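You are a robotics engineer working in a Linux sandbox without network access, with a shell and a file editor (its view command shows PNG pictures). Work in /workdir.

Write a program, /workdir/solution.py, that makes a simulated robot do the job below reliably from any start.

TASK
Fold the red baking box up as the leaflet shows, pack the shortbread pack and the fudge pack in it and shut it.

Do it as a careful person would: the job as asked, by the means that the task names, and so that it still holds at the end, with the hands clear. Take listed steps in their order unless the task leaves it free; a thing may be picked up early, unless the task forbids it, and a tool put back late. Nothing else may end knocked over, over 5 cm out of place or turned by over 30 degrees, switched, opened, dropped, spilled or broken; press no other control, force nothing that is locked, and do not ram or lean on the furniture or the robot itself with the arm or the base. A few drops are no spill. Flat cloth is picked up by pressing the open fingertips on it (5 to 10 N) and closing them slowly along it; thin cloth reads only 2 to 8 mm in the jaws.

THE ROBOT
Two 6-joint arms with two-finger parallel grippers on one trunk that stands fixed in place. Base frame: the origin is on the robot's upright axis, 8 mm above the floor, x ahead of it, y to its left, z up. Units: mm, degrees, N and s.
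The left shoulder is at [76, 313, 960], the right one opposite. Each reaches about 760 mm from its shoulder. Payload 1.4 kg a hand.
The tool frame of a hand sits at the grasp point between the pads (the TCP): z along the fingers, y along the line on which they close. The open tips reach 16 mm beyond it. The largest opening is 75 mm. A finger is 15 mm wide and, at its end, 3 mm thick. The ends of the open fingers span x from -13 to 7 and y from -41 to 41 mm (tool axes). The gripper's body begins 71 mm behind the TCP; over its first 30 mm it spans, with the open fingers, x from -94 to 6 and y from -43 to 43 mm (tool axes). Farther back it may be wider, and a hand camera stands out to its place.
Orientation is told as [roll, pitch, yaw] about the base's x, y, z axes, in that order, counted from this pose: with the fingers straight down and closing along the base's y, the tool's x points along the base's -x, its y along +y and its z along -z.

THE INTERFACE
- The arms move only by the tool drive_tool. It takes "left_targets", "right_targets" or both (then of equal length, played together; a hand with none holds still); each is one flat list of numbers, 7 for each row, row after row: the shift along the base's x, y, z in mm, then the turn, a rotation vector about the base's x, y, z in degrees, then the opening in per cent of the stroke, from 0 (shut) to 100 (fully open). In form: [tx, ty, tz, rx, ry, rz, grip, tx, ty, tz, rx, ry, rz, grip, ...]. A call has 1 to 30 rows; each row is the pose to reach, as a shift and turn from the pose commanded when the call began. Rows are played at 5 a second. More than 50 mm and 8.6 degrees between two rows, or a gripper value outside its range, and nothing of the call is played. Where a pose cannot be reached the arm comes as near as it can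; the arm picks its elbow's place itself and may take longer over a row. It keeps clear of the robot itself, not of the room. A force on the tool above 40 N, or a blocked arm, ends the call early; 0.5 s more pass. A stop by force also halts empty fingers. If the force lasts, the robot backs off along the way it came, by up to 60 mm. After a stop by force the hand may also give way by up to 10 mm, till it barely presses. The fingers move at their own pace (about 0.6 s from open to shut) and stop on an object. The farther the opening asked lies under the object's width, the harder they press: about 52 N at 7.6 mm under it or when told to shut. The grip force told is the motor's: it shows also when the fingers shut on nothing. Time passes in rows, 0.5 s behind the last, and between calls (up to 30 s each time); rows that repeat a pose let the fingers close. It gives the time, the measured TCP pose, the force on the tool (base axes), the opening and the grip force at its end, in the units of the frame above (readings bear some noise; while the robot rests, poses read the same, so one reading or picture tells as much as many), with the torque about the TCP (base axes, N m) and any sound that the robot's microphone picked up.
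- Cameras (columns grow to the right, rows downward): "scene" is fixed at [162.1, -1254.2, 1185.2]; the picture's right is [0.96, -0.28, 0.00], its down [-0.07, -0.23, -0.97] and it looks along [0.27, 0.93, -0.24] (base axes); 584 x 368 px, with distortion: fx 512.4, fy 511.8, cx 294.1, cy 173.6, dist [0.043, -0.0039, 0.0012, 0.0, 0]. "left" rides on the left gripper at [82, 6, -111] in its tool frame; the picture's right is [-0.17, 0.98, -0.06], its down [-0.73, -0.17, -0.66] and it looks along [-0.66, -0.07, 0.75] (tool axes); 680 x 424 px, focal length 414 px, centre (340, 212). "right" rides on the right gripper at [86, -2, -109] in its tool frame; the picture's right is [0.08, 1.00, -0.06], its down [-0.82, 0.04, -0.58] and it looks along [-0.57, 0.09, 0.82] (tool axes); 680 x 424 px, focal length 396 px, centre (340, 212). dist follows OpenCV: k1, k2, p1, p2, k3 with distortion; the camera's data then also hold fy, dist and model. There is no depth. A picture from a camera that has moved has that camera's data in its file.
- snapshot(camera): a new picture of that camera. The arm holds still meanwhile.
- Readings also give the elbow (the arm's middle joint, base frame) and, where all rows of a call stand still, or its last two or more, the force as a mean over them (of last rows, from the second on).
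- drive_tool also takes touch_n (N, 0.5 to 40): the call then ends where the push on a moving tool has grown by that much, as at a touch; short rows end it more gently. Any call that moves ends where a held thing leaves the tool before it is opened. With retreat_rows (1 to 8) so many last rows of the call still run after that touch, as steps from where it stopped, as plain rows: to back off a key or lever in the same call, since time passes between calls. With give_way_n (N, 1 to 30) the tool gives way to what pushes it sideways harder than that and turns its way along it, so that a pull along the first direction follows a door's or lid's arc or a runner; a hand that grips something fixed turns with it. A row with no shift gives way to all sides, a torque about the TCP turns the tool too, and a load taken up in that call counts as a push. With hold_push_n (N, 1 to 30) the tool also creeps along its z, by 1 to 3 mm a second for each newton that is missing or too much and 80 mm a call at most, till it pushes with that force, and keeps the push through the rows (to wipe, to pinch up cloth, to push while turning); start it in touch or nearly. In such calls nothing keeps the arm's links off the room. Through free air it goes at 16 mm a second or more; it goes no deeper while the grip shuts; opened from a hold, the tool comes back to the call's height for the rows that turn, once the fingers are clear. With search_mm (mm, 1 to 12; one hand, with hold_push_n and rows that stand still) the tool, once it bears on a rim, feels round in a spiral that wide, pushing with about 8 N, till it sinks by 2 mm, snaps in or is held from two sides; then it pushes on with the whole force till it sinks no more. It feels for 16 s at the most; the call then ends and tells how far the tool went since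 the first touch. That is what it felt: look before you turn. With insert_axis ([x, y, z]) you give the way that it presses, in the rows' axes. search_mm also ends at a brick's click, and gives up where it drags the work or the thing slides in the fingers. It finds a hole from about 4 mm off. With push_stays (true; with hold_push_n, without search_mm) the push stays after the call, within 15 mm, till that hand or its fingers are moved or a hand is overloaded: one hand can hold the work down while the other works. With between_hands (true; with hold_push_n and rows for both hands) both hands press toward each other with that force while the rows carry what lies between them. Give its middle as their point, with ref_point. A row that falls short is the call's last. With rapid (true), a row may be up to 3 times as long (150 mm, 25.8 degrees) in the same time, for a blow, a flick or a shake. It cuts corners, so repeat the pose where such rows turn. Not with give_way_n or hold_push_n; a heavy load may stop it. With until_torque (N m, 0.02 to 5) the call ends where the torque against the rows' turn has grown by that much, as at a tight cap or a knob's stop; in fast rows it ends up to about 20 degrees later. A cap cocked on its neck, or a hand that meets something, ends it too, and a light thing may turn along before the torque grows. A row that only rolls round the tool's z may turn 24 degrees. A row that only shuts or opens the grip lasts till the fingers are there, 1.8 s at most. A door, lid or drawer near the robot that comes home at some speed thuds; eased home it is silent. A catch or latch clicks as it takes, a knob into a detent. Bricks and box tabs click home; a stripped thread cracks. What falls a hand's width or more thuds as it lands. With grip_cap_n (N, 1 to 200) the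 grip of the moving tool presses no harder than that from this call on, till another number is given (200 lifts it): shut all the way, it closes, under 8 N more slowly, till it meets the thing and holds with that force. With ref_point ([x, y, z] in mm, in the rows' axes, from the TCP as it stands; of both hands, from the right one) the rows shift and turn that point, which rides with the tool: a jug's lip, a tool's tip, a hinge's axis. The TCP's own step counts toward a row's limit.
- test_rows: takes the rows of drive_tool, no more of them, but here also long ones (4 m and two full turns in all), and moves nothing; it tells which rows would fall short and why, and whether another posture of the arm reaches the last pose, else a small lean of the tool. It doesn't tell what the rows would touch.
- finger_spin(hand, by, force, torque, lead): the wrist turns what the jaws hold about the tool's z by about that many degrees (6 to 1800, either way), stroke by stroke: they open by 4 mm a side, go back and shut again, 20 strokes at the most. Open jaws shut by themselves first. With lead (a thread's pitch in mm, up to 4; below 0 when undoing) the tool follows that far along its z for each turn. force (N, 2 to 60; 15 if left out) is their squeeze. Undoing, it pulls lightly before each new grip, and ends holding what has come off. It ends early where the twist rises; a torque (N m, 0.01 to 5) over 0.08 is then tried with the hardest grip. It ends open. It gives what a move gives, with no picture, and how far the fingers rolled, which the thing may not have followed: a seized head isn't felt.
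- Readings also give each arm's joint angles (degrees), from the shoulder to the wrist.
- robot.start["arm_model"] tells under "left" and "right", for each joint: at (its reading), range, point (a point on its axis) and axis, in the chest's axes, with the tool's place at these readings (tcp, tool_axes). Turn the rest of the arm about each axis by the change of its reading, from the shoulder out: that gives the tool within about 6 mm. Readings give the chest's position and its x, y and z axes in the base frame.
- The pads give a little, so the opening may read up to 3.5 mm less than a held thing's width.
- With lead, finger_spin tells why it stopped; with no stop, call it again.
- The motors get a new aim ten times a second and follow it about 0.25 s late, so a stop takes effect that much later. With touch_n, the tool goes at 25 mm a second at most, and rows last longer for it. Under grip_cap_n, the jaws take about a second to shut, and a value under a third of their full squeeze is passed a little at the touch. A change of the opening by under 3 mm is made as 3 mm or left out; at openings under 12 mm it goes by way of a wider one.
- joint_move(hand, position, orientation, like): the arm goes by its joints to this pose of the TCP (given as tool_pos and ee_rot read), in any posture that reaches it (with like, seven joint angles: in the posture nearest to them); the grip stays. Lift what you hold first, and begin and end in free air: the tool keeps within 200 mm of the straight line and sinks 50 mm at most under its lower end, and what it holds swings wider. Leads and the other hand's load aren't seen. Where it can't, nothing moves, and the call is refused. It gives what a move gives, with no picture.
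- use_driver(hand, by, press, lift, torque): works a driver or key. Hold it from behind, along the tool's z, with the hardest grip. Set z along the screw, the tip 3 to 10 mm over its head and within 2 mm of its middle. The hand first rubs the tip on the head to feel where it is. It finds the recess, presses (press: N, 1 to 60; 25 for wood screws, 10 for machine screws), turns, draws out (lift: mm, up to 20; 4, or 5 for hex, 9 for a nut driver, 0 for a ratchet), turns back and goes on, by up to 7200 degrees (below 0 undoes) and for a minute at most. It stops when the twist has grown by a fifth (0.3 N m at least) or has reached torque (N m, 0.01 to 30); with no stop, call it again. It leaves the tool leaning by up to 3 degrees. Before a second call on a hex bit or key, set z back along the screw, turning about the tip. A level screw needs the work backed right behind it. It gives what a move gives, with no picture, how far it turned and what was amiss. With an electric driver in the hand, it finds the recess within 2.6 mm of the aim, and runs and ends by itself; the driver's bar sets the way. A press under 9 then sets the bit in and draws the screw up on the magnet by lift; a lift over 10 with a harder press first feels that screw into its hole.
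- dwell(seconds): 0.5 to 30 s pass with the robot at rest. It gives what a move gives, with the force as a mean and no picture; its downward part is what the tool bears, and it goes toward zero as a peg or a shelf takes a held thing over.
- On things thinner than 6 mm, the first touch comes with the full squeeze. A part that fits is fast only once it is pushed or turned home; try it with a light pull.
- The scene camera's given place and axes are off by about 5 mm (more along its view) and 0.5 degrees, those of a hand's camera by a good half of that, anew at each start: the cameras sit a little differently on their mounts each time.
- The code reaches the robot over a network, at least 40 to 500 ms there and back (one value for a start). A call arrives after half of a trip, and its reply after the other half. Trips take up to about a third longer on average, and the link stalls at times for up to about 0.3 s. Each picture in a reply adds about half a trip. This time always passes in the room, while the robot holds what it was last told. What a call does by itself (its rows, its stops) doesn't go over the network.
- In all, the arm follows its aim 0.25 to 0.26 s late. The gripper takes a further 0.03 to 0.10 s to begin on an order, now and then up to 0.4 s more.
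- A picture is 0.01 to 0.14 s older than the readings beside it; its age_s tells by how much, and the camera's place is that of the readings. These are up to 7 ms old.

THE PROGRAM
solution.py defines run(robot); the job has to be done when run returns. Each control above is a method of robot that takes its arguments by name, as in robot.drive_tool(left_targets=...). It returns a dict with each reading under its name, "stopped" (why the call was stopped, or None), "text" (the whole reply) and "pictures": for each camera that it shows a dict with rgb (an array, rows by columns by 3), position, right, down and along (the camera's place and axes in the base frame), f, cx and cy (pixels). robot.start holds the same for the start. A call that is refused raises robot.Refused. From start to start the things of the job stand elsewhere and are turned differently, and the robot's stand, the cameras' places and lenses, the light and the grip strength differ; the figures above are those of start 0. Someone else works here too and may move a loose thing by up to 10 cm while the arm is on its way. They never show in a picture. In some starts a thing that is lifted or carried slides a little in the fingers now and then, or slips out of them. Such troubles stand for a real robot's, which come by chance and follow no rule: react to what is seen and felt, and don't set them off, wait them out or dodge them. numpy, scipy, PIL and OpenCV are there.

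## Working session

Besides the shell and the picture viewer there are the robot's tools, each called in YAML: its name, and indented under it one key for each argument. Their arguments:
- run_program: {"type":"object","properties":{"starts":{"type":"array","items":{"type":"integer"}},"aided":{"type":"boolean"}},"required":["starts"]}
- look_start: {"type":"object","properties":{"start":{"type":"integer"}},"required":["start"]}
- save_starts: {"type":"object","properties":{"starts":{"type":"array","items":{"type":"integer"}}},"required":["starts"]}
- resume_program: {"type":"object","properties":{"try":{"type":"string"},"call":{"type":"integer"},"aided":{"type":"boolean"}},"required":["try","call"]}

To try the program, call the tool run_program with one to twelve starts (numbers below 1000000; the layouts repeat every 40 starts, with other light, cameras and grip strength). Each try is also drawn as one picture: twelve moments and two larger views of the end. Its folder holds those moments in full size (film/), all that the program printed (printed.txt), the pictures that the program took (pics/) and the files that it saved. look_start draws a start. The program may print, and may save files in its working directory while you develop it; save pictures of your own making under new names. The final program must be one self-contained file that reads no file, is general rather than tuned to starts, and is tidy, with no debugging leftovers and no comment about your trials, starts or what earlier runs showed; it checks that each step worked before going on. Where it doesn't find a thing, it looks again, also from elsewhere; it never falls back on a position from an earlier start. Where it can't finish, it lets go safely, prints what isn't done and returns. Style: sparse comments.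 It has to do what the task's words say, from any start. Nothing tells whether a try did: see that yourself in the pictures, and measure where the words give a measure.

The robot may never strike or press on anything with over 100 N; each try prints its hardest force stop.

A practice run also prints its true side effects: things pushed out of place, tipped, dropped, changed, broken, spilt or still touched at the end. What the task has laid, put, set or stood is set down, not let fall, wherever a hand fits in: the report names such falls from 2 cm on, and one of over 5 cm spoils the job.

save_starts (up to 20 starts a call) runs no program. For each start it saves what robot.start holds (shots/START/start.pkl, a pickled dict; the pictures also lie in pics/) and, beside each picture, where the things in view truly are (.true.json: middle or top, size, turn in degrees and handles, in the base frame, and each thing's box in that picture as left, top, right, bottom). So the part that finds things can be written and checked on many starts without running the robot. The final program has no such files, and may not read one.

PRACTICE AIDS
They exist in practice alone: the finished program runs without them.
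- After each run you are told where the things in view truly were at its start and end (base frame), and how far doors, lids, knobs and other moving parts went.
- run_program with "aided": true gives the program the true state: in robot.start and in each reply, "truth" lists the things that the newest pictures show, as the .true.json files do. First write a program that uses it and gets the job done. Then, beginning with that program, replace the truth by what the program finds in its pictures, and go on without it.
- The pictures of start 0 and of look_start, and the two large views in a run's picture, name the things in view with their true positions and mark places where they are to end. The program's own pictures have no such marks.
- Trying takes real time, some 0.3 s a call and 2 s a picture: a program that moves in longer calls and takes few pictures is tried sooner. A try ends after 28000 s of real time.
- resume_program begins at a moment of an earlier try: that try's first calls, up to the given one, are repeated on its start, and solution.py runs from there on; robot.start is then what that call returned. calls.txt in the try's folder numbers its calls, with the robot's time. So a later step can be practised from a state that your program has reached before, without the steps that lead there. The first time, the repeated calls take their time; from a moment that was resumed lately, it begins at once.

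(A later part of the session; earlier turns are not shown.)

```bash
cd /workdir && cat src/i_packs.py
```

```text
# ---------------------------------------------------------------- making room, and handling the packs

PACK_GRIP = 10.
PACK_POINTS = level_grid(0, (66, 22), 22).reshape(-1, 3) * [1, 1.2, 0]
BLANK_AREA = np.array([[-135, -195], [135, 353]])
WORK_AREA = np.array([[-160, -325], [160, 390]])
FOLDED_AREA = np.array([[-92, -95], [92, 340]])
GRASPS = sorted(((max(lean / 10, -lean / 4) + (roll / 6) ** 2 + (shift / 12) ** 2, lean, roll, shift) for lean in (-18, -9, 0, 10, 20, 28, 35)
                 for roll in range(-15, 16, 5) for shift in (-30, -15, 0, 15, 30)))


def gap_to_area(points, box, area):
    flat = ((points - box.origin) @ box.R)[:, :2]
    return np.linalg.norm(flat - np.clip(flat, *area), axis=1).min()


def box_path(box, goal, n):
    return [box.placed(*(box.origin + f * (goal.origin - box.origin))[:2], box.yaw + f * wrap(goal.yaw - box.yaw)) for f in np.linspace(0, 1, n)]


class Pack:
    """A lying pack, by the middle of its top."""

    def __init__(self, place, yaw):
        self.place, self.yaw = place, yaw
        self.points = place + PACK_POINTS @ spin(2, yaw).T

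    def gap_to(self, other):
        return np.linalg.norm(self.points[:, None] - other.points, axis=2).min()

    def grasp(self, way, lean, roll, shift):
        blade = way * spin(2, self.yaw) @ X
        return Aim(self.place + shift * blade + (5 * abs(sin(lean)) + 32 * abs(sin(roll)) - 16.5) * Z, rot(roll * blade) @ tool(blade, lean), STROKE)


class Packer(Worker):
    def __init__(self, robot):
        super().__init__(robot)
        self.packs, self.table, self.goal = {}, None, None

    def survey(self):
        """Finds the blank, the table's edge and the packs, and chooses where to fold."""
        pictures, tracker = self.robot.start['pictures'], self.tracker
        for hand, arm in self.arms.items():
            self.mount[hand] = mount_error(pictures[hand], arm.p, arm.R, arm.width)[0]
        views = [self.view(name, pictures[name]) for name in ('scene', *HANDS)]
        found = find_blank(tracker, views)
        for k, more in enumerate(self.look_round()):
            views += more
            if found:
                tracker.unsettle(1, .5)
                for view in more:
                    tracker.follow(view)
            found = found or find_blank(tracker, views)
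            if found and k > 0:
                break
        else:
            raise Unfinished('the blank is not to be seen')
        for kind in PACKS:
            self.spot(kind, views)
        table = self.table = Table(tracker, views)
        way = np.sign(cos(tracker.box.yaw))
        self.away, (self.lid_hand, self.front_hand) = way * X, HANDS[::int(way)]
        borne = [table.crossing - way * y * sin(table.yaw) + margin for y, margin in ((-240, 15), (-80, 60), (60, 60), (340, 10))]
        self.goal = tracker.box.placed(np.clip(max(*borne, min(table.crossing + 185, 375)), 345, 412), -30 * way, 90 - 90 * way)

    def spot(self, kind, views, middle=(480, 0), reach=(320, 800)):
        level = np.array([*middle[:2], self.level + 2 * PACK_HALF[2]])
        likeness, place, yaw = max((find_pack(kind, view, self.tracker.camera(view)[0], level, reach) for view in views), key=lambda fit: fit[0])
        self.packs.pop(kind, None)
        if likeness > .58:
            self.packs[kind] = Pack(place, yaw)
        return kind in self.packs

    def locate(self, kind):
        if kind not in self.packs and not any(self.spot(kind, views + [self.view('scene')]) for views in self.look_round()):
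            raise Unfinished(f'the {kind} pack is not to be seen')
        return self.packs[kind]

    def best_grasp(self, pack, walls=None, hands=HANDS, limit=np.inf):
        """The hand and the most upright grasp that reach a pack, clear of a box whose walls stand."""
        for cost, *form in GRASPS:
            options = []
            for hand in hands:
                for way in (1, -1) * bool(cost <= limit and np.linalg.norm((pack.place - shoulder(hand))[:2]) < 740):
                    aim = pack.grasp(way, *form)
                    room = self.room(hand, aim)
                    if room > 0 and walls and gap_to_area(pack.points, walls, FOLDED_AREA) > 0:
                        room = min(room, gap_to_block(hand_balls(hand, aim), walls.at(0, 122, 25), walls.R, [90, 217, 25]) - 8)
                    if room > 0 and self.room(hand, aim.but(shift=65 * Z)) > 0:
                        options.append((room, hand, (way, *form)))
            if options:
                return max(options)[1:]
        return None

    def reaching(self, hand, point, force=(0, 0, 0)):
        """An aim for the shut fingers that leans as far as the distance demands."""
        out = (point - shoulder(hand)) * [1, 1, 0]
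        return Aim(point, tool(unit(out), np.clip((np.linalg.norm(out) - 420) / 4.6, 0, 38 if point[2] < self.level + 16 else 48)), 0, force=force)

    def draw_near(self, pack):
        """Slides a pack that no grasp reaches, by a light touch on its top."""
        hand = min(HANDS, key=lambda hand: np.linalg.norm(pack.place - shoulder(hand)))
        way = unit((shoulder(hand) + [360, 120 * SIDE[hand], 0] - pack.place) * [1, 1, 0])
        touch = max((pack.place + shift * spin(2, pack.yaw) @ X for shift in (-35, 35)), key=lambda point: point @ way)
        self.go(hand, self.reaching(hand, touch + 50 * Z))
        self.move(hand, self.reaching(hand, touch), self.reaching(hand, touch, -4 * Z), self.reaching(hand, touch + 70 * way, 2 * way - 4 * Z), step=6)

    def pick(self, kind):
        """Grips a pack where it is seen to lie; gives the hand and its grasp, or None."""
        walls = self.tracker.box if self.angle('front') > 45 else None
        pack = self.locate(kind)
        plan = self.best_grasp(pack, walls)
        hand = plan[0] if plan else min(HANDS, key=lambda hand: np.linalg.norm(pack.place - shoulder(hand)))
        self.rest(OTHER[hand])
        for _ in range(4):
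            above = pack.grasp(*plan[1]) if plan else self.reaching(hand, pack.place + 70 * unit(shoulder(hand) - pack.place))
            self.go(hand, max((above.but(shift=75 * Z + back * above.R[:, 0], width=STROKE) for back in (35, 0)), key=lambda aim: self.room(hand, aim) > 0))
            view = self.view(hand)
            self.tracker.unsettle(1, .5, 1)
            self.tracker.follow(view)
            if not self.spot(kind, [view], pack.place, 130):
                return None
            before, pack = pack, self.packs[kind]
            plan = self.best_grasp(pack, walls, [hand])
            if np.linalg.norm(pack.place - before.place) < 10:
                break
        if not plan:
            if not self.best_grasp(pack, walls):
                self.draw_near(pack)
            return None
        arm, aim = self.arms[hand], pack.grasp(*plan[1])
        if walls and gap_to_area(pack.points, walls, FOLDED_AREA) < 20:
            aim = aim.but(width=64)
        self.travel({hand: aim.but(shift=55 * Z)})
        self.move(hand, aim.but(shift=26 * Z))
        self.settle(hand, 2.5, 1)
        self.move(hand, aim, step=7)
        self.move(hand, *[aim.but(width=52, tighter=30)] * 6, grip_cap_n=PACK_GRIP)
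        if self.holds_pack(hand):
            return hand, plan[1]
        self.move(hand, arm.now().but(width=aim.width), grip_cap_n=200)
        return None

    def holds_pack(self, hand):
        return 42 < self.arms[hand].width < 60 and self.arms[hand].squeeze > 3

    def carry(self, hand, aim, height):
        """Takes the held pack to that height above the aim; False if it is lost on the way."""
        self.withdraw(hand, height + 4)
        if self.holds_pack(hand):
            self.travel({hand: aim.but(shift=height * Z, width=52, tighter=30, force=Z)}, 24)
        return self.holds_pack(hand)

    def set_down(self, hand, aim):
        held = aim.but(width=52, tighter=30)
        for height, step in ((30, 10), (10, 7), (-3, 4)):
            if self.holds_pack(hand):
                self.move(hand, held.but(shift=height * Z), step=step)
        loose = self.arms[hand].now().but(width=62)
        self.move(hand, loose, loose, grip_cap_n=200)
        self.withdraw(hand)

    def parking_place(self, kind, hand, way, lean, shift):
        """The best free spot for a held pack, and the hand's aim there."""
        table, path = self.table, box_path(self.tracker.box, self.goal, 7)
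        others, spots = [pack for name, pack in self.packs.items() if name != kind], []
        for place in level_grid([440, 420 * SIDE[hand], self.level + 20], (220, 220), 20).reshape(-1, 3):
            for turn in (0, 45, -45, 90, -90):
                pack = Pack(place, turn + 90 - 90 * way)
                behind, along = table.place(pack.points).T
                if behind.min() > 8 and behind.max() < 380:
                    detour = 1000 * (gap_to_area(pack.points, self.goal, WORK_AREA) < 12) + 2 * max(abs(along.mean()) - 420, 0)
                    spots.append((detour + abs(np.linalg.norm((place - shoulder(hand))[:2]) - 380) + abs(place[1]) + abs(turn), pack))
        for _, pack in sorted(spots, key=lambda spot: spot[0]):
            aim = pack.grasp(way, lean, 0, shift)
            if (all(pack.gap_to(other) > 30 for other in others) and all(gap_to_area(pack.points, box, BLANK_AREA) > 25 for box in path)
                    and (abs(table.place(pack.place)[1]) < 425 or table.looks_bare(pack.points)) and self.room(hand, aim) > 0):
                return pack, aim
        raise Unfinished(f'there is no room for the {kind} pack')

    def clear_away(self, kind, sliding):
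        """Sets a pack aside if it lies where the blank is to slide, where the hands are to work or where they could not get it later."""
        def attempt(_):
            pack = self.locate(kind)
            if sliding:
                free = all(gap_to_area(pack.points, box, BLANK_AREA) > 15 for box in box_path(self.tracker.box, self.goal, 7))
            else:
                free = gap_to_area(pack.points, self.goal, WORK_AREA) > 0 and self.best_grasp(pack, self.goal, limit=4)
            if not free and (held := self.pick(kind)):
                hand, (way, lean, _, shift) = held
                pack, aim = self.parking_place(kind, hand, way, lean, shift)
                del self.packs[kind]
                if self.carry(hand, aim, 32 if self.angle('left side') + self.angle('right side') < 45 else 64):
                    self.set_down(hand, aim)
                    self.spot(kind, [self.view(hand)], pack.place, 60)
            return free
        self.insist(attempt, 8, f'the {kind} pack cannot be set aside')

    def slide(self, path, spots):
        """Presses on the box at these spots, one for each hand, and slides it along the path."""
        tracks = {hand: np.array([box.at(*spot, HALF_CARD) for box in path]) for hand, spot in spots.items()}
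        for hand, track in tracks.items():
            self.move(hand, self.reaching(hand, track[0] + 12 * Z), step=20)
            self.move(hand, *(self.reaching(hand, track[0], -force * Z) for force in (0, 3, 10)), step=5)
        orders = {}
        for hand, track in tracks.items():
            steps = np.diff(track, axis=0)
            pulls = 4.2 * steps / np.maximum(np.linalg.norm(steps, axis=1, keepdims=True), 8 / len(steps))
            aims = [self.reaching(hand, track[0], f * pulls[0] - 10 * Z) for f in (.4, .8)]
            orders[hand] = self.arms[hand].orders(aims + [self.reaching(hand, point, pull - 10 * Z) for point, pull in zip(track[1:], pulls)])
        self.play(orders)
        for hand in spots:
            if self.arms[hand].aim:
                self.settle(hand, 5, 1, 2)
        self.play({hand: self.arms[hand].orders([self.arms[hand].now().but(force=-force * Z) for force in (8, 3, 0)]) for hand in spots})
        self.tracker.x[[0, 1, YAW]] = *path[-1].origin[:2], path[-1].yaw
        self.tracker.unsettle(15, 5)

    def sliding_plan(self):
        """A path toward the goal, and the spots at which both hands, or else one, can press all along it."""
        box = self.tracker.box
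        across = (0, -55, 55, -105, 105) if self.angle('left side') + self.angle('right side') < 45 else (0,)

        def within_reach(hand, rows, path):
            spots = sorted(((x, y) for y in rows for x in across if panel_at(np.array([x, y])) >= 0), key=lambda spot: np.hypot(spot[0], spot[1] - rows[0]))
            return next((spot for spot in spots if all(self.table.place(pose.at(*spot))[0] > 25 and self.room(hand, self.reaching(hand, pose.at(*spot))) > 3
                                                       for pose in path[::4] + path[-1:])), None)
        path = box_path(box, self.goal, int((np.linalg.norm(self.goal.origin - box.origin) + 3 * abs(wrap(self.goal.yaw - box.yaw))) / 10) + 3)
        for part in (path, path[:len(path) // 2 + 1]):
            spots = {self.front_hand: within_reach(self.front_hand, (-20, -60) if len(across) == 1 else (-60, -115, 0), part),
                     self.lid_hand: within_reach(self.lid_hand, (250, 290, 210), part)}
            if all(spots.values()):
                return part, spots
        shift = self.goal.at(0, 70) - box.at(0, 70)
        shift += self.edge[1] @ X * max(0, 60 - self.table.place(box.at(0, 230) + shift)[0])
        path = box_path(box, box.placed(*(box.origin + shift)[:2], box.yaw), int(np.linalg.norm(shift) / 10) + 3)
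        for hand in sorted(HANDS, key=lambda hand: np.linalg.norm(box.at(0, 70) - shoulder(hand))):
            if spot := within_reach(hand, (60, 0, 170), path):
                return path, {hand: spot}
        raise Unfinished('the box lies out of reach')

    def in_place(self, shift, turn):
        box = self.tracker.box
        return np.linalg.norm((box.at(0, 70) - self.goal.at(0, 70))[:2] * [1, .6]) < shift and abs(wrap(box.yaw - self.goal.yaw)) < turn

    def arrange(self):
        """Slides the box to where both hands can work on it, with the packs out of the way."""
        def attempt(k):
            if self.in_place(12 + k, 3 + k / 3):
                return True
            for kind in PACKS:
                self.clear_away(kind, True)
            path, spots = self.sliding_plan()
            self.rest(*(hand for hand in HANDS if hand not in spots or self.arms[hand].p[1] * SIDE[hand] < 100 and k == 0))
            for hand in spots:
                self.withdraw(hand, 100)
            self.travel({hand: self.reaching(hand, path[0].at(*spot, 100)) for hand, spot in spots.items()})
            if not any([self.look(hand) for hand in spots]):
                self.seek_box(next(iter(spots)))
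            if max(np.linalg.norm(self.tracker.box.at(*spot) - path[0].at(*spot)) for spot in spots.values()) < 15:
                self.slide(box_path(self.tracker.box, path[-1], len(path)), spots)
                for hand in spots:
                    self.withdraw(hand, 100)
                if not any([self.look(hand) for hand in spots]):
                    self.seek_box(next(iter(spots)))
            return False
        self.insist(attempt, 10, 'the box cannot be slid into reach')
        for kind in PACKS:
            self.clear_away(kind, False)

    def pack_in(self, kind, y):
        """Lays a pack across the box, y from its middle."""
        def attempt(_):
            if not (held := self.pick(kind)):
                return False
            hand, (_, lean, _, shift) = held
            del self.packs[kind]

            def berth():
                return Pack(self.tracker.box.at(0, y, HALF_CARD + 20), self.tracker.box.yaw).grasp(self.away[0], lean, 0, shift)
            if not self.carry(hand, berth(), 66):
                return False
            if not self.look(hand):
                self.seek_box(hand)
            if not self.carry(hand, berth(), 56):
                return False
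            self.settle(hand, 2, 2)
            self.set_down(hand, berth())
            self.approach(hand, self.plane(-45, y, Y, 5)(0, 115, 0, STROKE, 0))
            if not self.spot(kind, [self.last_view], berth().point, 60):
                return False
            flat = (self.packs[kind].points - self.tracker.box.origin) @ self.tracker.box.R
            return abs(flat[:, 0]).max() < 77 and -72 < flat[:, 1].min() and flat[:, 1].max() < 88
        self.insist(attempt, 6, f'the {kind} pack cannot be laid in the box')
```

```bash
cd /workdir && cat src/j_fold.py
```

```text
# ---------------------------------------------------------------- folding

PINCH_TILTS = (-2.4, -3.1, -1.8, -3.7, -2.4, -1.2, -3.1, -4.3)


def panel_length(name):
    _, point, out, outline = PANELS[name]
    return ((np.array(outline) - point) @ out).max() - 3 * (name == 'inner')


class Folder(Packer):
    def across(self, hand, name):
        """The plane across a crease that lies on the table, facing its panel's free edge."""
        _, point, out, _ = PANELS[name]
        middle, out = np.array([*point, 0.]), np.array([*out, 0.])
        blade = self.away if out[1] else Y if hand == self.front_hand else -Y
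        return Plane(self.tracker, middle - blade * (50 if 'side' in name else 5 if 'wing' in name else 0), out, blade, 12)

    def pinch(self, hand, name, attempt, rolls=(33, 30, 27, 24)):
        """Pinches a lying panel's edge against a finger pressed behind its crease and rolls it up; True if it came along."""
        at, arm, length = self.across(hand, name), self.arms[hand], panel_length(name)
        tilt, floor, wide = PINCH_TILTS[attempt % len(PINCH_TILTS)], HALF_CARD + 1.1, 74
        foot = start = length + 4 - wide
        if np.linalg.norm(at.fingertip(arm, -1) - [foot, floor + 10, 0]) > 20:
            self.approach(hand, at(foot, 80, tilt, wide, -1))
        self.move(hand, at(foot, floor + 10, tilt, wide, -1))
        if not self.look(hand):
            self.withdraw(hand)
            return False
        self.move(hand, at(foot, floor + 5, tilt, wide, -1))
        self.settle(hand)
        self.move(hand, *(at(foot, floor, tilt, wide, -1, push, press) for push, press in ((0, 0), (0, 4), (-4, 23))), step=6)
        arm.extra = np.zeros(6)
        foot, _, aside = at.fingertip(arm, -1)
        self.move(hand, at(foot, floor, tilt, wide, -1, -4, 23, aside))
        span = at.fingertip(arm) - at.fingertip(arm, -1)
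        trim = np.clip(tilt - atan2(span[1], span[0]), -1.5, 1.5)

        def rolled(roll):
            chord = -foot * cos(roll) + np.sqrt(length ** 2 - (foot * sin(roll)) ** 2)
            return at(foot, floor, roll + trim, chord, -1, -4.5, 23, aside, tighter=25)
        top = next((roll for roll in rolls if self.room(hand, rolled(roll)) > 0), rolls[-1])
        self.move(hand, *[rolled(tilt)] * 3, rolled(tilt + 4), rolled(top), step=7, grip_cap_n=10)
        came = arm.squeeze > 4
        reached = np.degrees(np.arcsin(np.clip(at.fingertip(arm)[1] / length, 0, 1)))
        foot = at.fingertip(arm, -1)[0]
        self.move(hand, at(foot, floor, top, wide, -1, 0, 10, aside), at(foot, floor + 12, top, wide, -1, aside=aside),
                  at(start, floor + 12, 0, wide, -1), grip_cap_n=200)
        self.tracker.expect(name, max(self.angle(name), .6 * (reached + self.angle(name) - 12.5)) if came else self.angle(name), 5)
        return came

    def bend(self, hand, name, top, moment, press):
        """Pushes a lifted panel over to the angle top and presses it there, since the card springs back by nearly half."""
        at, length = self.across(hand, name), panel_length(name)
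        lever, begin = length - 9, np.clip(self.angle(name), 20, 80)

        def on(angle, force):
            if angle < 90:
                return at(length * cos(angle) + HALF_CARD, length * sin(angle) - 9, 0, 60, 1, -force, -.2 * force * cos(angle))
            return at(lever * cos(angle) + HALF_CARD * sin(angle), lever * sin(angle) - 4 * cos(angle), 0, 60, 1, -force * sin(angle), -force * cos(angle))
        if at.fingertip(self.arms[hand])[1] > 40:
            self.approach(hand, at(length * cos(begin) + 10, 80, 0, STROKE))
            self.move(hand, at(length * cos(begin) + 10, length * sin(begin) - 9, 0, 70))
        if begin < 55:
            self.move(hand, on(begin, 0), on(begin + 12, 2), on(55, moment / length), on(65, moment / length), step=6)
            self.settle(hand, 3, 1)
        self.move(hand, on(80, moment / length), on(90, moment / lever), on(100, moment / lever), step=6)
        self.settle(hand, 3, 2)
        self.move(hand, *(on(angle, moment / lever) for angle in (120, 135, 155) if angle < top),
                  on(top, moment / lever).but(force=at(0, 0, push=-5 * (top < 150), press=press).force) if press else on(top, moment / lever), step=4)
        self.arms[hand].extra = np.zeros(6)
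        self.move(hand, *(on(angle, 2.5) for angle in (160, 135) if angle < top), at(0, length - 8, 0, 60), at(24, length - 8, 0, 66), at(24, 80, 0, 66))

    def fold_up(self, hand, name, enough, bends, lookout):
        """Raises a lying panel till it rests at enough degrees; bends holds top, moment, press and the rest angle that they give."""
        bends = list(bends)

        def attempt(k):
            if self.angle(name) < 16 and not (self.pinch(hand, name, k) and self.angle(name) >= 16):
                return False
            *recipe, rest = bends.pop(0) if len(bends) > 1 else bends[0]
            self.bend(hand, name, *recipe)
            self.tracker.expect(name, rest, 10)
            for ear in CREASES:
                if PANELS[ear][0] == name:
                    self.tracker.expect(ear, -17, 8)
            self.inspect(hand, lookout, name)
            return self.angle(name) > enough - k / 2
        self.insist(attempt, 12, f'the {name} does not stand up')

    def hold_base(self, hand):
        y, facing, roll = (72, -Y, 28) if hand == self.lid_hand else (-20, Y, 20)
        if self.angle('left back ear') > 45:
            y = min(y, 42)
        for _ in range(3):
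            self.rest(OTHER[hand])
            self.tracker.unsettle(3, 1.5)
            self.hold(hand, self.plane(-15, y, facing), roll=roll)
            if self.in_place(28, 7):
                return
            self.rest(hand)
            self.arrange()
        raise Unfinished('the box does not stay in its place')

    def fold_sides(self):
        self.hold_base(self.lid_hand)
        for name in ('right side', 'left side'):
            self.fold_up(self.front_hand, name, 79, ((148, 195, 26, 85), (150, 195, 30, 88)), -115)

    def turn_ear(self, hand, name):
        """Sweeps an ear in with the shut fingers, then squeezes it against its wall."""
        _, (x, y), _, _ = PANELS[name]
        plane = Plane(self.tracker, (0, 0), -np.sign(x) * X, -np.sign(y) * Y, 38)

        def at(x, y, z, width, roll=0, finger=1, push=0., nudge=0.):
            return plane(-x, z, roll, width, finger, push, aside=-y, nudge=nudge)
        self.approach(hand, at(50, 126, 80, STROKE))
        self.move(hand, at(120, 128, 62, 0, 2), at(117, 128, 12, 0, 8))
        self.move(hand, at(91, 128, 12, 0, 15, 1, .5), at(72, 125, 12, 0, 15, 1, 1.3), at(56, 115, 12, 0, 15, 1, 1, .5), at(48, 99, 12, 0, 15, 1, .3, 1), step=5)
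        self.move(hand, at(48, 101, 18, 20), at(48, 101, 18, 66), at(49, 80, 18, 66, 0, 1, 0, 1), at(58, 61, 18, 56, 0, 1, -.5, 1), step=6)
        self.move(hand, *(at(88.5, 56, 18, width, 0, -1) for width in (26, 9, 9)), step=4)
        self.move(hand, at(88.5, 56, 18, STROKE, 0, -1), step=6)
        self.move(hand, at(100, 56, 18, STROKE, 0, -1), at(100, 50, 80, STROKE, 0, -1))
        self.tracker.expect(name, 92, 6)

    def fold_ears(self):
        for end, hand, lookout in (('back', self.lid_hand, 115), ('front', self.front_hand, -115)):
            ears = [f'right {end} ear', f'left {end} ear']

            def attempt(k):
                for ear in ears:
                    if self.angle(ear) < 80:
                        self.turn_ear(hand, ear)
                self.inspect(hand, lookout, *ears)
                return min(map(self.angle, ears)) >= 80 - 3 * k
            self.hold_base(OTHER[hand])
            self.insist(attempt, 4, f'the {end} ears do not stay in')

    def raise_front(self, hand, at):
        """Gets under the inner wall's lifted edge and swings it up together with the front wall."""
        reach = 91 if self.angle('front') < 12 else 80

        def under(angle, radius):
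            return at(-radius * cos(angle) - 3 * sin(angle), radius * sin(angle), 42 - angle / 5, 0, 1, 2 * sin(angle) + .5 * cos(angle), -2.6 * cos(angle))
        self.move(hand, at(-115, 30, 42))
        self.move(hand, at(-115, 4, 42), at(-113, .5, 42, press=2), at(-reach, .5, 42, push=1.5, press=1), step=5)
        self.move(hand, *(under(angle, np.interp(angle, (10, 60), (reach - 2, 78))) for angle in (10, 20, 30, 45, 60, 75)), under(99, 82), step=8)
        for name, angle in (('front', 87), ('rim', 12), ('inner', 17)):
            self.tracker.expect(name, angle, 8)

    def roll_in(self, hand, at):
        """Rolls the rim and the inner wall over the ears and squeezes the double wall shut."""
        def over(angle, radius=34., roll=22):
            ahead = radius * sin(angle) - 3 * cos(angle)
            return at(ahead + 2.6, 48 + radius * cos(angle), roll, ahead + .7 * roll, 1, 5 * cos(angle + 15), 5 * sin(angle + 15))
        self.move(hand, over(30, 31), over(45, 31), over(60, 31), over(75, 32), step=4)
        self.move(hand, over(90), over(105), over(120), over(135, roll=10), step=4)
        self.move(hand, at(25.6, 20, 0, 29, 1, -1, 5), step=4)
        self.move(hand, *[at(19.6, 18, 0, 19, press=4)] * 2, grip_cap_n=15)
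        self.move(hand, at(25.6, 10, 0, 28, press=3), step=4)
        for cap in (20, 30, 40, 200):
            if self.arms[hand].width > 12:
                self.move(hand, *[at(6.6, 8)] * 3, step=30, grip_cap_n=cap)
        self.move(hand, at(21.6, 16, 0, 36), at(21.6, 80, 0, 36), grip_cap_n=200)
        for name, angle in (('front', 90), ('rim', 80), ('inner', 100), ('left side', 89), ('right side', 89)):
            self.tracker.expect(name, angle, 6)

    def unroll_front(self, hand, at):
        """Strokes a front wall that has sprung out again flat, for a new start."""
        self.approach(hand, at(25, 100, 10, STROKE))
        self.move(hand, at(25, 90, 10), at(25, 58, 10), at(-18, 50, 10, push=-1), at(-52, 38, 5, push=-2), at(-75, 27, 0, 0, 1, -2, 2),
                  at(-86, HALF_CARD, press=4), at(-86, HALF_CARD, press=10), step=8)
        self.move(hand, at(-86, HALF_CARD), at(-95, 25, 15), at(-125, 30, 42))

    def seat(self, hand, clicks):
        """Presses on the rim till the tabs have clicked home."""
        at = Plane(self.tracker, -87 * Y, X, Y)
        for x, force in ((0, 22), (48, 22), (-48, 22)):
            self.move(hand, at(x, 62))
            self.move(hand, *(at(x, 50, press=press) for press in (0, 3, 12, force, force, 0)), at(x, 62), step=4)
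            if self.clicks >= clicks + 2:
                break
        for name in ('rim', 'inner'):
            self.tracker.expect(name, 90, 2)

    def fold_front(self):
        hand, at = self.front_hand, self.plane(0, -91.6, Y)

        def attempt(k):
            if self.angle('front') > 12 or self.angle('inner') > 25:
                self.unroll_front(hand, at)
            elif not self.pinch(hand, 'inner', k, (24,)):
                return False
            self.raise_front(hand, at)
            if self.look(hand, 'front') and self.angle('front') < 45:
                self.tracker.expect('rim', 2, 5)
                self.inspect(hand, -170, 'front', 'inner')
                return False
            clicks = self.clicks
            self.roll_in(hand, at)
            self.inspect(hand, -100, 'front')
            if self.angle('front') < 75:
                self.tracker.expect('rim', 45, 20)
                self.tracker.expect('inner', 50, 20)
                return False
            self.seat(hand, clicks)
            self.inspect(hand, -100, 'front')
            return self.angle('front') > 80
        self.insist(attempt, 10, 'the front wall does not lock')

    def fold_back(self):
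        """Stands the back wall up with the lid, then lays it down again to get at the wings."""
        hand, at = self.lid_hand, self.plane(0, 91.6, -Y, 8)

        def under(angle, radius=232.):
            return at(-radius * cos(angle) - 3 * sin(angle), radius * sin(angle), 42, 0, 1, .8 * sin(angle), -.9 * cos(angle))

        def upon(angle, force, radius=200.):
            return at(-radius * cos(angle), radius * sin(angle) + HALF_CARD, .3 * angle, 0, 1, -force * sin(angle), force * cos(angle))

        def attempt(k):
            if not self.pinch(hand, 'flap', k):
                return False
            self.move(hand, at(-276, 30, 42))
            self.move(hand, at(-276, 4, 42), at(-274, .5, 42, press=2), at(-243, .5, 42, push=2, press=1), step=5)
            self.move(hand, under(5, 238), *map(under, (15, 30)))
            self.move(hand, *map(under, (45, 60, 75, 90, 103)), step=16)
            self.move(hand, *map(under, (85, 70, 55, 42)), under(42, 290), upon(55, 0, 285), step=20)
            self.tracker.expect('back', 32, 10)
            raised = not self.look(hand, 'back') or self.angle('back') > 12
            self.move(hand, upon(55, 0), *(upon(angle, .8) for angle in (45, 30, 15, 0)), upon(0, 10), step=16)
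            self.tracker.expect('back', 0, .5)
            self.tracker.expect('lid', 0, .5)
            return raised
        self.hold_base(self.front_hand)
        self.insist(attempt, 10, 'the back wall cannot be raised')

    def fold_wings(self):
        self.tracker.unsettle(3, 1.5)
        self.hold(self.front_hand, self.plane(0, 91.6, Y, 10), 2.5, 0, 70)
        self.withdraw(self.lid_hand)
        for name in ('right wing', 'left wing'):
            self.fold_up(self.lid_hand, name, 86, ((174, 170, 10, 93), (177, 170, 16, 95)), 320)
        self.fold_up(self.lid_hand, 'flap', 45, ((112, 170, 0, 62),), 330)

    def lift_lid(self, hand, at):
        """Lifts the lid off the table by its flap; it stays a little raised."""
        flap = self.angle('flap')

        def grip(back, width, depth=24., lift=0.):
            ahead, up, _ = at.place(self.tracker.box.folded({'back': back, 'lid': 0, 'flap': flap}).at(0, 312.5 + depth, 0, 'flap'))
            return at(ahead, up, 95 - back - flap, width, 0, press=-lift)
        back = self.angle('back')
        self.approach(hand, grip(back, STROKE, 100))
        self.move(hand, grip(back, 40, 60), grip(back, 36))
        self.move(hand, *[grip(back, 0)] * 8, grip_cap_n=8)
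        self.move(hand, *(grip(angle, 0, lift=.5) for angle in (20, 35, 48) if angle > back), grip(22, 0))
        self.move(hand, grip(22, 50), grip(22, 50, 75), grip_cap_n=200)
        self.move(hand, at(-280, 140, 42, STROKE), step=20)
        self.tracker.expect('back', 15, 10)
        self.tracker.expect('lid', 2, 2)

    def on_lid(self, at, angle, radius, roll, moment=0., width=0., finger=1, above=0.):
        return at(radius * sin(angle) - 3 * cos(angle), 48 + radius * cos(angle) + HALF_CARD * sin(angle) + above, roll, width, finger,
                  moment / radius * cos(angle), moment / radius * sin(angle))

    def swing_lid(self, hand, at):
        def under(angle, radius=195.):
            return at(-radius * cos(angle) - 3 * sin(angle), radius * sin(angle), 50 - angle / 10, 0, 1, angle / 100 * sin(angle), -angle / 100 * cos(angle))
        self.move(hand, at(-268, 8, 50), step=18)
        self.move(hand, under(2, 212), under(10, 205), under(20), under(30))
        self.move(hand, *map(under, (45, 60, 75, 90)), step=16)
        self.move(hand, *(self.on_lid(at, angle, 148, 41 - angle / 5, 180) for angle in (15, 30, 45)), step=10)
        self.move(hand, self.on_lid(at, 60, 148, 29, 180), step=6)
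        self.tracker.expect('back', 90, 2)
        self.tracker.expect('lid', 60, 4)

    def tuck(self):
        """One hand backs the box; the other stands astride the lid's front crease, curls the flap in and presses the lid home."""
        front, back, at = self.front_hand, self.lid_hand, self.plane(0, 91.6, -Y)

        def astride(lid, flap, depth, pull, press):
            box = self.tracker.box.folded({'back': 88, 'lid': lid, 'flap': flap})
            rear = at.place(box.at(0, 267.5, -HALF_CARD, 'lid'))
            span = at.place(box.at(0, 312.5 + depth, -HALF_CARD, 'flap')) - rear
            return at(*rear[:2], atan2(span[1], span[0]), np.linalg.norm(span), -1, -pull, press)
        self.move(back, self.on_lid(at, 69, 105, 40, 180), step=8)
        self.tracker.expect('lid', 71, 4)
        self.move(front, at(232, 130, -20, 74), self.on_lid(at, 70, 141, -20, 0, 74, -1, 40))
        self.look(front)
        self.move(front, self.on_lid(at, 70, 141, -20, 90, 74, -1), step=6)
        self.move(back, self.on_lid(at, 55, 100, 40), at(-33, 70, 20), at(-20, 20, 5), at(-12, 8, 5))
        self.move(back, at(-12, -HALF_CARD, 5), at(-12, -HALF_CARD, 5, push=2, press=16), step=4)
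        self.move(front, *(astride(72, flap, 28, pull, 1.4) for flap, pull in ((40, 0), (60, 0), (80, 1.5), (95, 2.5), (108, 3))), step=4)
        self.settle(front, 2.5)
        self.move(front, astride(82, 108, 28, 3, 2), step=4)
        self.arms[front].extra = np.zeros(6)
        self.move(front, astride(84, 95, 18, 1, 3), astride(86, 80, 6, 0, 4), step=4)
        self.move(front, *(self.on_lid(at, 90, 128, 8, moment, 45, -1) for moment in (500, 1500, 1500)), step=4)
        self.move(front, self.on_lid(at, 90, 128, 8, 0, 45, -1), self.on_lid(at, 90, 150, -10, 0, STROKE, -1, 90))
        self.move(back, at(-12, -HALF_CARD, 5), at(-24, 10, 15), at(-80, 110, 20))
        for name, angle in (('back', 88), ('lid', 90), ('flap', 89)):
            self.tracker.expect(name, angle, 3)

    def shut(self):
        hand, at, rim = self.lid_hand, self.plane(0, 91.6, -Y, 8), self.plane(0, -88, Y)

        def lift(_):
            self.lift_lid(hand, at)
            return self.look(hand, 'back') and self.angle('back') > 5

        def tuck(k):
            if k:
                self.go(hand, self.on_lid(at, 30, 120, 40))
                self.move(hand, self.on_lid(at, 50, 110, 40, 100))
                self.go(self.front_hand, at(232, 130, -20, 74))
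            self.tuck()
            self.inspect(self.front_hand, -125, 'lid')
            return self.angle('back') + self.angle('lid') > 173
        self.rest(hand)
        self.tracker.unsettle(3, 1.5)
        self.hold(self.front_hand, rim, 51, 30, 0, 10)
        self.insist(lift, 4, 'the lid cannot be lifted')
        self.swing_lid(hand, at)
        self.move(self.front_hand, rim(0, 51, 30), rim(-50, 71, 30))
        self.insist(tuck, 3, 'the lid does not stay shut')

    def pack(self):
        self.rest(*HANDS)
        self.tracker.unsettle(3, 1.5)
        self.tracker.expect('back', 2, 3)
        for kind, y in zip(sorted(PACKS, key=lambda kind: self.locate(kind).place[1] * self.away[0]), (-29, 39)):
            self.pack_in(kind, y)

    def let_go(self):
        """Sets down a pack that is still held and takes both hands clear."""
        for hand, arm in self.arms.items():
            if self.holds_pack(hand) and arm.grip < 25:
                self.set_down(hand, arm.now().but(shift=(self.level + 6 - arm.now().point[2]) * Z))
            elif arm.squeeze > 3 and arm.width > 2:
                self.move(hand, arm.now().but(width=min(STROKE, arm.width + 25)), grip_cap_n=200)
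        self.rest(*HANDS)


def run(robot):
    job = Folder(robot)
    steps = [('find the things', job.survey), ('make room', job.arrange), ('raise the side walls', job.fold_sides),
             ('turn the ears in', job.fold_ears), ('lock the front wall', job.fold_front), ('raise the back wall', job.fold_back),
             ('fold the wings and the flap', job.fold_wings), ('pack the box', job.pack), ('shut the lid', job.shut)]
    try:
        while steps:
            steps[0][1]()
            steps.pop(0)
    except (Unfinished, robot.Refused) as reason:
        print(f'Stopped: {reason}. Not done: {", ".join(name for name, _ in steps)}.')
    try:
        job.let_go()
    except (Unfinished, robot.Refused) as reason:
        print(f'The hands could not be taken clear: {reason}.')
```

```bash
cd /workdir && cat dev/hx.py dev/mk.sh dev/o.sh dev/mont.py dev/env.py
```

```text
# ---- development harness
import pickle, builtins, os
np.set_printoptions(precision=1,suppress=True,linewidth=170)
def print(*a,**k):
    with open('out.txt','a') as f: builtins.print(*a,**k,file=f)
TRUE={'left side':'left side','right side':'right side','left front ear':'left front ear','right front ear':'right front ear','left back ear':'left back ear','right back ear':'right back ear','front wall':'front','wall top':'rim','inner wall':'inner','back wall':'back','lid':'lid','left lid wing':'left wing','right lid wing':'right wing','lid flap':'flap'}
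def short(n): return ''.join(w[0] for w in n.split()).upper() if ' ' in n else n
def fv(v,f='%.0f'): return '('+' '.join(f%x for x in v)+')'
class Spy:
    def __init__(s,r): s.r=r; s.start=r.start; s.Refused=r.Refused; s.T={}; s.calls=0; s.clock=0; s.note(r.start)
    def note(s,r):
        s.now={t['name'].replace('red baking box ','').replace('red baking ',''):t for t in r.get('truth') or []}; s.T.update(s.now); s.clock=r.get('clock',s.clock); s.last=r if 'clock' in r else getattr(s,'last',r)
        ex={k:v for k,v in r.items() if not k.startswith(('left_','right_','chest')) and k not in('text','clock','truth','pictures','taken','arm_model','stops so far') and 'joints allow' not in k and 'mean' not in k and v is not None}
        if ex and 'clock' in r and s.calls: print('  !',s.calls,str(r['stopped'][:90] if r.get('stopped') else ex).replace('out of reach, approached as far as the arm can','short')[:260])
        return r
    def __getattr__(s,k):
        def f(**a): s.calls+=1; return s.note(getattr(s.r,k)(**a))
        return f
    def angles(s): return {TRUE[k]:t['now'] for k,t in s.now.items() if k in TRUE}
def trace(*a):
    with open('trace.txt','a') as f: builtins.print(*a,file=f)
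def both(*a): print(*a); trace('>>',*a)
class DevJob(Folder):
    log=[]; shown={}; depth=0
    def view(s,name,pic=None):
        v=super().view(name,pic); p=dict(v.cam.pic); p['rgb']=cv2.imencode('.png',p['rgb'])[1]
        s.log.append(dict(name=name,pic=p,eye=v.cam.eye,q=v.q,load=v.load,x=s.tracker.x.copy(),P=s.tracker.P.copy(),truth=dict(s.robot.T),call=s.robot.calls,by=s.who(),arms={h:(a.q,a.load,a.width) for h,a in s.arms.items()})); return v
    def who(s):
        import traceback
        st=[f for f in traceback.extract_stack() if f.filename==DevJob.who.__code__.co_filename and f.lineno<trace.__code__.co_firstlineno and f.name not in('look','approach','go','attempt','insist','move','<listcomp>','<genexpr>')]
        return '%s:%d'%(st[-1].name,st[-1].lineno) if st else ''
    def off(s):
        t=s.robot.T.get('box'); b=s.tracker.box
        return np.r_[(b.R.T@(t['centre']-b.origin))[:3],(t['yaw']-b.yaw+90)%180-90] if t else np.zeros(4)
    def true(s,n): return {TRUE[k]:t['now'] for k,t in s.robot.T.items() if k in TRUE}.get(n,np.nan)
    def look(s,h,*creases):
        ok=super().look(h,*creases); e=s.log[-1]; e['post']=s.tracker.x.copy(); e['creases']=creases; e['ok']=ok
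        bad=[n for n in CREASES if abs(s.angle(n)-s.true(n))>(5 if n in creases else 15)]
        (both if not ok or set(bad)&set(creases) else trace)(s.robot.calls,'look#%d'%(len(s.log)-1),h[0],e['by'],'' if ok else 'LOST',fv(s.off()),*['%s=%.0f/%.0f'%(short(n),s.angle(n),s.true(n)) for n in dict.fromkeys([*creases,*bad])])
        if CHEAT:
            for n in set(bad)&set(creases): s.tracker.expect(n,s.true(n),3)
        return ok
    def spot(s,kind,*a,**k):
        ok=super().spot(kind,*a,**k); t=s.robot.T.get(kind+' pack'); d=np.r_[(s.packs[kind].place-t['centre'])[:2],(s.packs[kind].yaw-t['yaw']+90)%180-90] if ok and t else np.zeros(3)
        (both if not ok or abs(d).max()>25 else trace)(s.robot.calls,'spot#%d'%(len(s.log)-1),kind,s.who(),fv(d) if ok else 'NONE',fv(t['centre']) if t else ''); return ok
    def play(s,orders,**k):
        try: return super().play(orders,**k)
        finally:
            for h in orders: s.show(h,s.who())
    def show(s,h,tag=''):
        a=s.arms[h]; b=s.tracker.box; f=a.aim.finger if a.aim else 0; n=a.now(f); out=''
        for k,v in s.robot.angles().items():
            if abs(v-s.shown.get(k,0))>.9: out+=' %s=%.0f'%(short(k),v); s.shown[k]=v
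        d=s.off()
        if abs(d-s.shown.get('d',0)).max()>=1.5: out+=' dB'+fv(d); s.shown['d']=d
        trace(s.robot.calls,tag,h[0],fv(b.R.T@(n.point-b.origin)),'e'+fv(b.R.T@(n.point-a.aim.point)) if a.aim else '','r'+fv(b.R.T@rvec_(n.R@a.aim.R.T)) if a.aim else '','F'+fv(b.R.T@a.force(f)),'w%.0f/%.0f'%(a.width,a.squeeze),out)
    def keep(s,step):
        d={k:v for k,v in s.__dict__.items() if k not in('robot','last_view')}; d['shown']=s.shown; d['step']=step; d['calls']=s.robot.calls; d['T']=s.robot.T
        pickle.dump(dump(d),open('state_%s_%d.pkl'%(step,s.robot.calls),'wb'))
    def restore(s):
        import base64,zlib
        D=[undump(pickle.loads(zlib.decompress(base64.b64decode(b))),{}) for b in BLOBS]
        s.__dict__.update(min(D,key=lambda d:sum(np.linalg.norm(d['arms'][h].p-s.arms[h].p) for h in HANDS))); s.robot.calls=s.calls; s.robot.T={**s.T,**s.robot.T}
        for a in s.arms.values(): a.tracker=s.tracker
        if s.table: Table.looks_bare=lambda *a:True
def report(name,after):
    f=getattr(Folder,name)
    def g(s,*a,**k):
        c=s.robot.calls; r=f(s,*a,**k); both(c,name,after(s,r,*a)); return r
    setattr(DevJob,name,g)
def ang(s,*n): return ' '.join('%s=%.0f'%(short(k),s.true(k)) for k in n)
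report('pinch',lambda s,r,h,n,k,*a:'%d %s est%.0f '%(k,'+' if r else '-',s.angle(n))+ang(s,n))
report('bend',lambda s,r,h,n,*a:ang(s,n)); report('turn_ear',lambda s,r,h,n:ang(s,n))
for n_ in('raise_front','roll_in','unroll_front','seat'): report(n_,lambda s,r,*a:ang(s,'front','rim','inner')+' c%d'%s.clicks)
for n_ in('fold_back','lift_lid','swing_lid','tuck'): report(n_,lambda s,r,*a:ang(s,'back','lid','flap'))
report('slide',lambda s,r,path,spots:'%s %s left%s'%(list(spots.values()),fv([*(path[-1].origin-path[0].origin)[:2],wrap(path[-1].yaw-path[0].yaw)]),fv(s.off()[[0,1,3]])))
report('pick',lambda s,r,k:'%s %s'%(k,r)); report('draw_near',lambda s,r,k:'')
report('survey',lambda s,r:'edge %.0f %.0f box %s off%s'%(s.table.crossing,s.table.yaw,fv([*s.tracker.box.origin,s.tracker.box.yaw]),fv(s.off())))
def inbox(s,k):
    t,b=s.robot.T.get(k+' pack'),s.robot.T.get('box')
    return fv([*(np.array(t['centre'])-b['centre'])@s.tracker.box.R,(t['yaw']-b['yaw'])%180]) if t else ''
report('pack_in',lambda s,r,k,x:inbox(s,k))
STEPS=['survey','arrange','fold_sides','fold_ears','fold_front','fold_back','fold_wings','pack','shut','let_go']
def run(robot):
    g=DevJob(Spy(robot)); g.step='survey'
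    if BLOBS and robot.start.get('clock',0)>0: g.restore()
    try:
        for step in STEPS[STEPS.index(g.step):]:
            g.keep(step)
            if step==STOP: break
            getattr(g,step)()
        both('END t=%.0f calls=%d pics=%d'%(g.robot.clock,g.robot.calls,len(g.log)))
    except (Unfinished,robot.Refused) as e: both('FAILED',g.robot.calls,step,e)
    except Exception:
        import traceback; both(traceback.format_exc()[-700:])
    finally: pickle.dump(g.log,open('log.pkl','wb'))
rvec_=rotvec
def dump(o):
    if isinstance(o,np.ndarray): return ('@nd',o.tolist())
    if isinstance(o,np.generic): return o.item()
    if isinstance(o,dict): return {k:dump(v) for k,v in o.items()}
    if isinstance(o,(list,tuple)): return type(o)(dump(v) for v in o)
    if hasattr(o,'__dict__'): return ('@obj',type(o).__name__,dump({k:v for k,v in o.__dict__.items() if not(k=='tracker' and type(o).__name__=='Arm') and k!='looks'}))
    return o
def undump(o,m):
    if isinstance(o,tuple) and o and isinstance(o[0],str):
        if o[0]=='@nd': return np.array(o[1])
        if o[0]=='@obj': x=object.__new__(globals()[o[1]]); x.__dict__.update(undump(o[2],m)); return x
    if isinstance(o,dict): return {k:undump(v,m) for k,v in o.items()}
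    if isinstance(o,(list,tuple)): return type(o)(undump(v,m) for v in o)
    return o
def frame(z,y):
    z=unit(z); y=unit(y-z*(y@z)); return np.column_stack([np.cross(y,z),y,z])
#!/bin/bash
# usage: mk.sh STOP CHEAT [state files]
cd /workdir; cat src/*.py dev/hx.py > solution.py
python3 - "$@" >> solution.py <<'P'
import sys,zlib,base64
print("STOP=%r\nCHEAT=%s\nBLOBS=%r"%(sys.argv[1],sys.argv[2],[base64.b64encode(zlib.compress(open(f,'rb').read())).decode() for f in sys.argv[3:]]))
P
#!/bin/bash
# o.sh N: out.txt of the last N runs
date +%d_%T
for d in $(ls -d /workdir/runs/* | tail -${1:-1}); do echo "== $(basename $d)"; cut -c1-${2:-150} $d/out.txt | tr '\n' '|' | sed 's/|  */|/g'; echo; done
# mont.py run sel cols scale [overlay]
exec(open('/workdir/dev/env.py').read())
a=sys.argv[1:]+[None]*5; L=runlog(a[0] or ''); sel=a[1] or ':'
idx=eval('list(range(len(L)))[%s]'%sel) if ':' in sel else eval('[%s]'%sel); ims=[]
for i in idx:
    e=L[i]; t=None
    if a[4]: t=Tracker(); t.x=e.get('post',e['x'])
    im=overlay(mkview(e),t,float(a[3] or .65)); cv2.putText(im,'%d %s c%d'%(i,e['name'],e['call']),(4,14),0,.5,(0,255,255)); ims.append(im)
sheet(ims,int(a[2] or 3))
import glob,pickle,sys,json
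for _f in sorted(glob.glob('/workdir/src/*.py')): exec(compile(open(_f).read(),_f,'exec'))
exec(open('/workdir/dev/hx.py').read()); from builtins import print
def rundir(n=''): return sorted(glob.glob('/workdir/runs/%s*'%n))[-1]
def runlog(n=''): return pickle.load(open(rundir(n)+'/log.pkl','rb'))
def mkview(e):
    p=dict(e['pic']); p['rgb']=cv2.imdecode(p['rgb'],1); c=Camera(p); c.eye=e['eye']; return View(e['name'],c,e['q'],e['load'])
def overlay(v,t,sc=1):
    im=cv2.resize(np.ascontiguousarray(v.cam.pic['rgb'][:,:,::-1]),None,fx=sc,fy=sc,interpolation=cv2.INTER_AREA)
    if t is not None:
        i,P,uv,n=v.rims(t.camera(v)[0],t.box); m,f=v.search(uv,n,3)
        for u,ok in zip(uv,f&(abs(m)<1.5)): cv2.circle(im,tuple(np.round((u+.5)*sc-.5).astype(int).tolist()),1,(0,255,0) if ok else (255,60,0),-1)
    return im
def sheet(ims,cols,out='/workdir/dev/a.png'):
    h=max(i.shape[0] for i in ims); w=max(i.shape[1] for i in ims); S=np.zeros((h*-(-len(ims)//cols),w*min(cols,len(ims)),3),np.uint8)
    for k,i in enumerate(ims): S[k//cols*h:k//cols*h+i.shape[0],k%cols*w:k%cols*w+i.shape[1]]=i
    cv2.imwrite(out,S)
def shot(s):
    T={}
    for c in ('scene','left','right'):
        for t in json.load(open(f'/workdir/shots/{s}/pics/000_{c}.true.json'))['things']: T[t['name'].replace('red baking box ','').replace('red baking ','')]=t
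    return pickle.load(open(f'/workdir/shots/{s}/start.pkl','rb')),T
def truepose(T):
    c=np.array(T['box']['centre']); L={'lid flap':(0,332.2),'lid':(0,226.3),'inner wall':(0,-170),'left lid wing':(-100.7,229.5),'right lid wing':(100.7,229.5),'box':(0,0),'wall top':(0,-143.1),'front wall':(0,-115.7),'back wall':(0,115.7),'left side':(-110.7,0),'right side':(110.7,0)}
    a=np.array([complex(*L[k]) for k in L if k in T]); b=np.array([complex(*T[k]['centre'][:2]) for k in L if k in T])
    r=((b-b.mean())*np.conj(a-a.mean())).sum(); r/=abs(r); o=b.mean()-r*a.mean()
    return np.array([o.real,o.imag,(sum(T['box']['foot_top_z'])+c[2])/3]),np.degrees(np.angle(r))
FLAT_=dict.fromkeys(CREASES,0)
def startviews(st): return [View(c,Camera(st['pictures'][c]),inverse(c,np.array(st[c+'_tool_pos']),from_rpy(st[c+'_ee_rot']))[0] if c!='scene' else None) for c in ('scene','left','right')]
def found(s):
    t=Tracker(); t.x,t.P=pickle.load(open('/workdir/dev/found.pkl','rb'))[s]; return t
```

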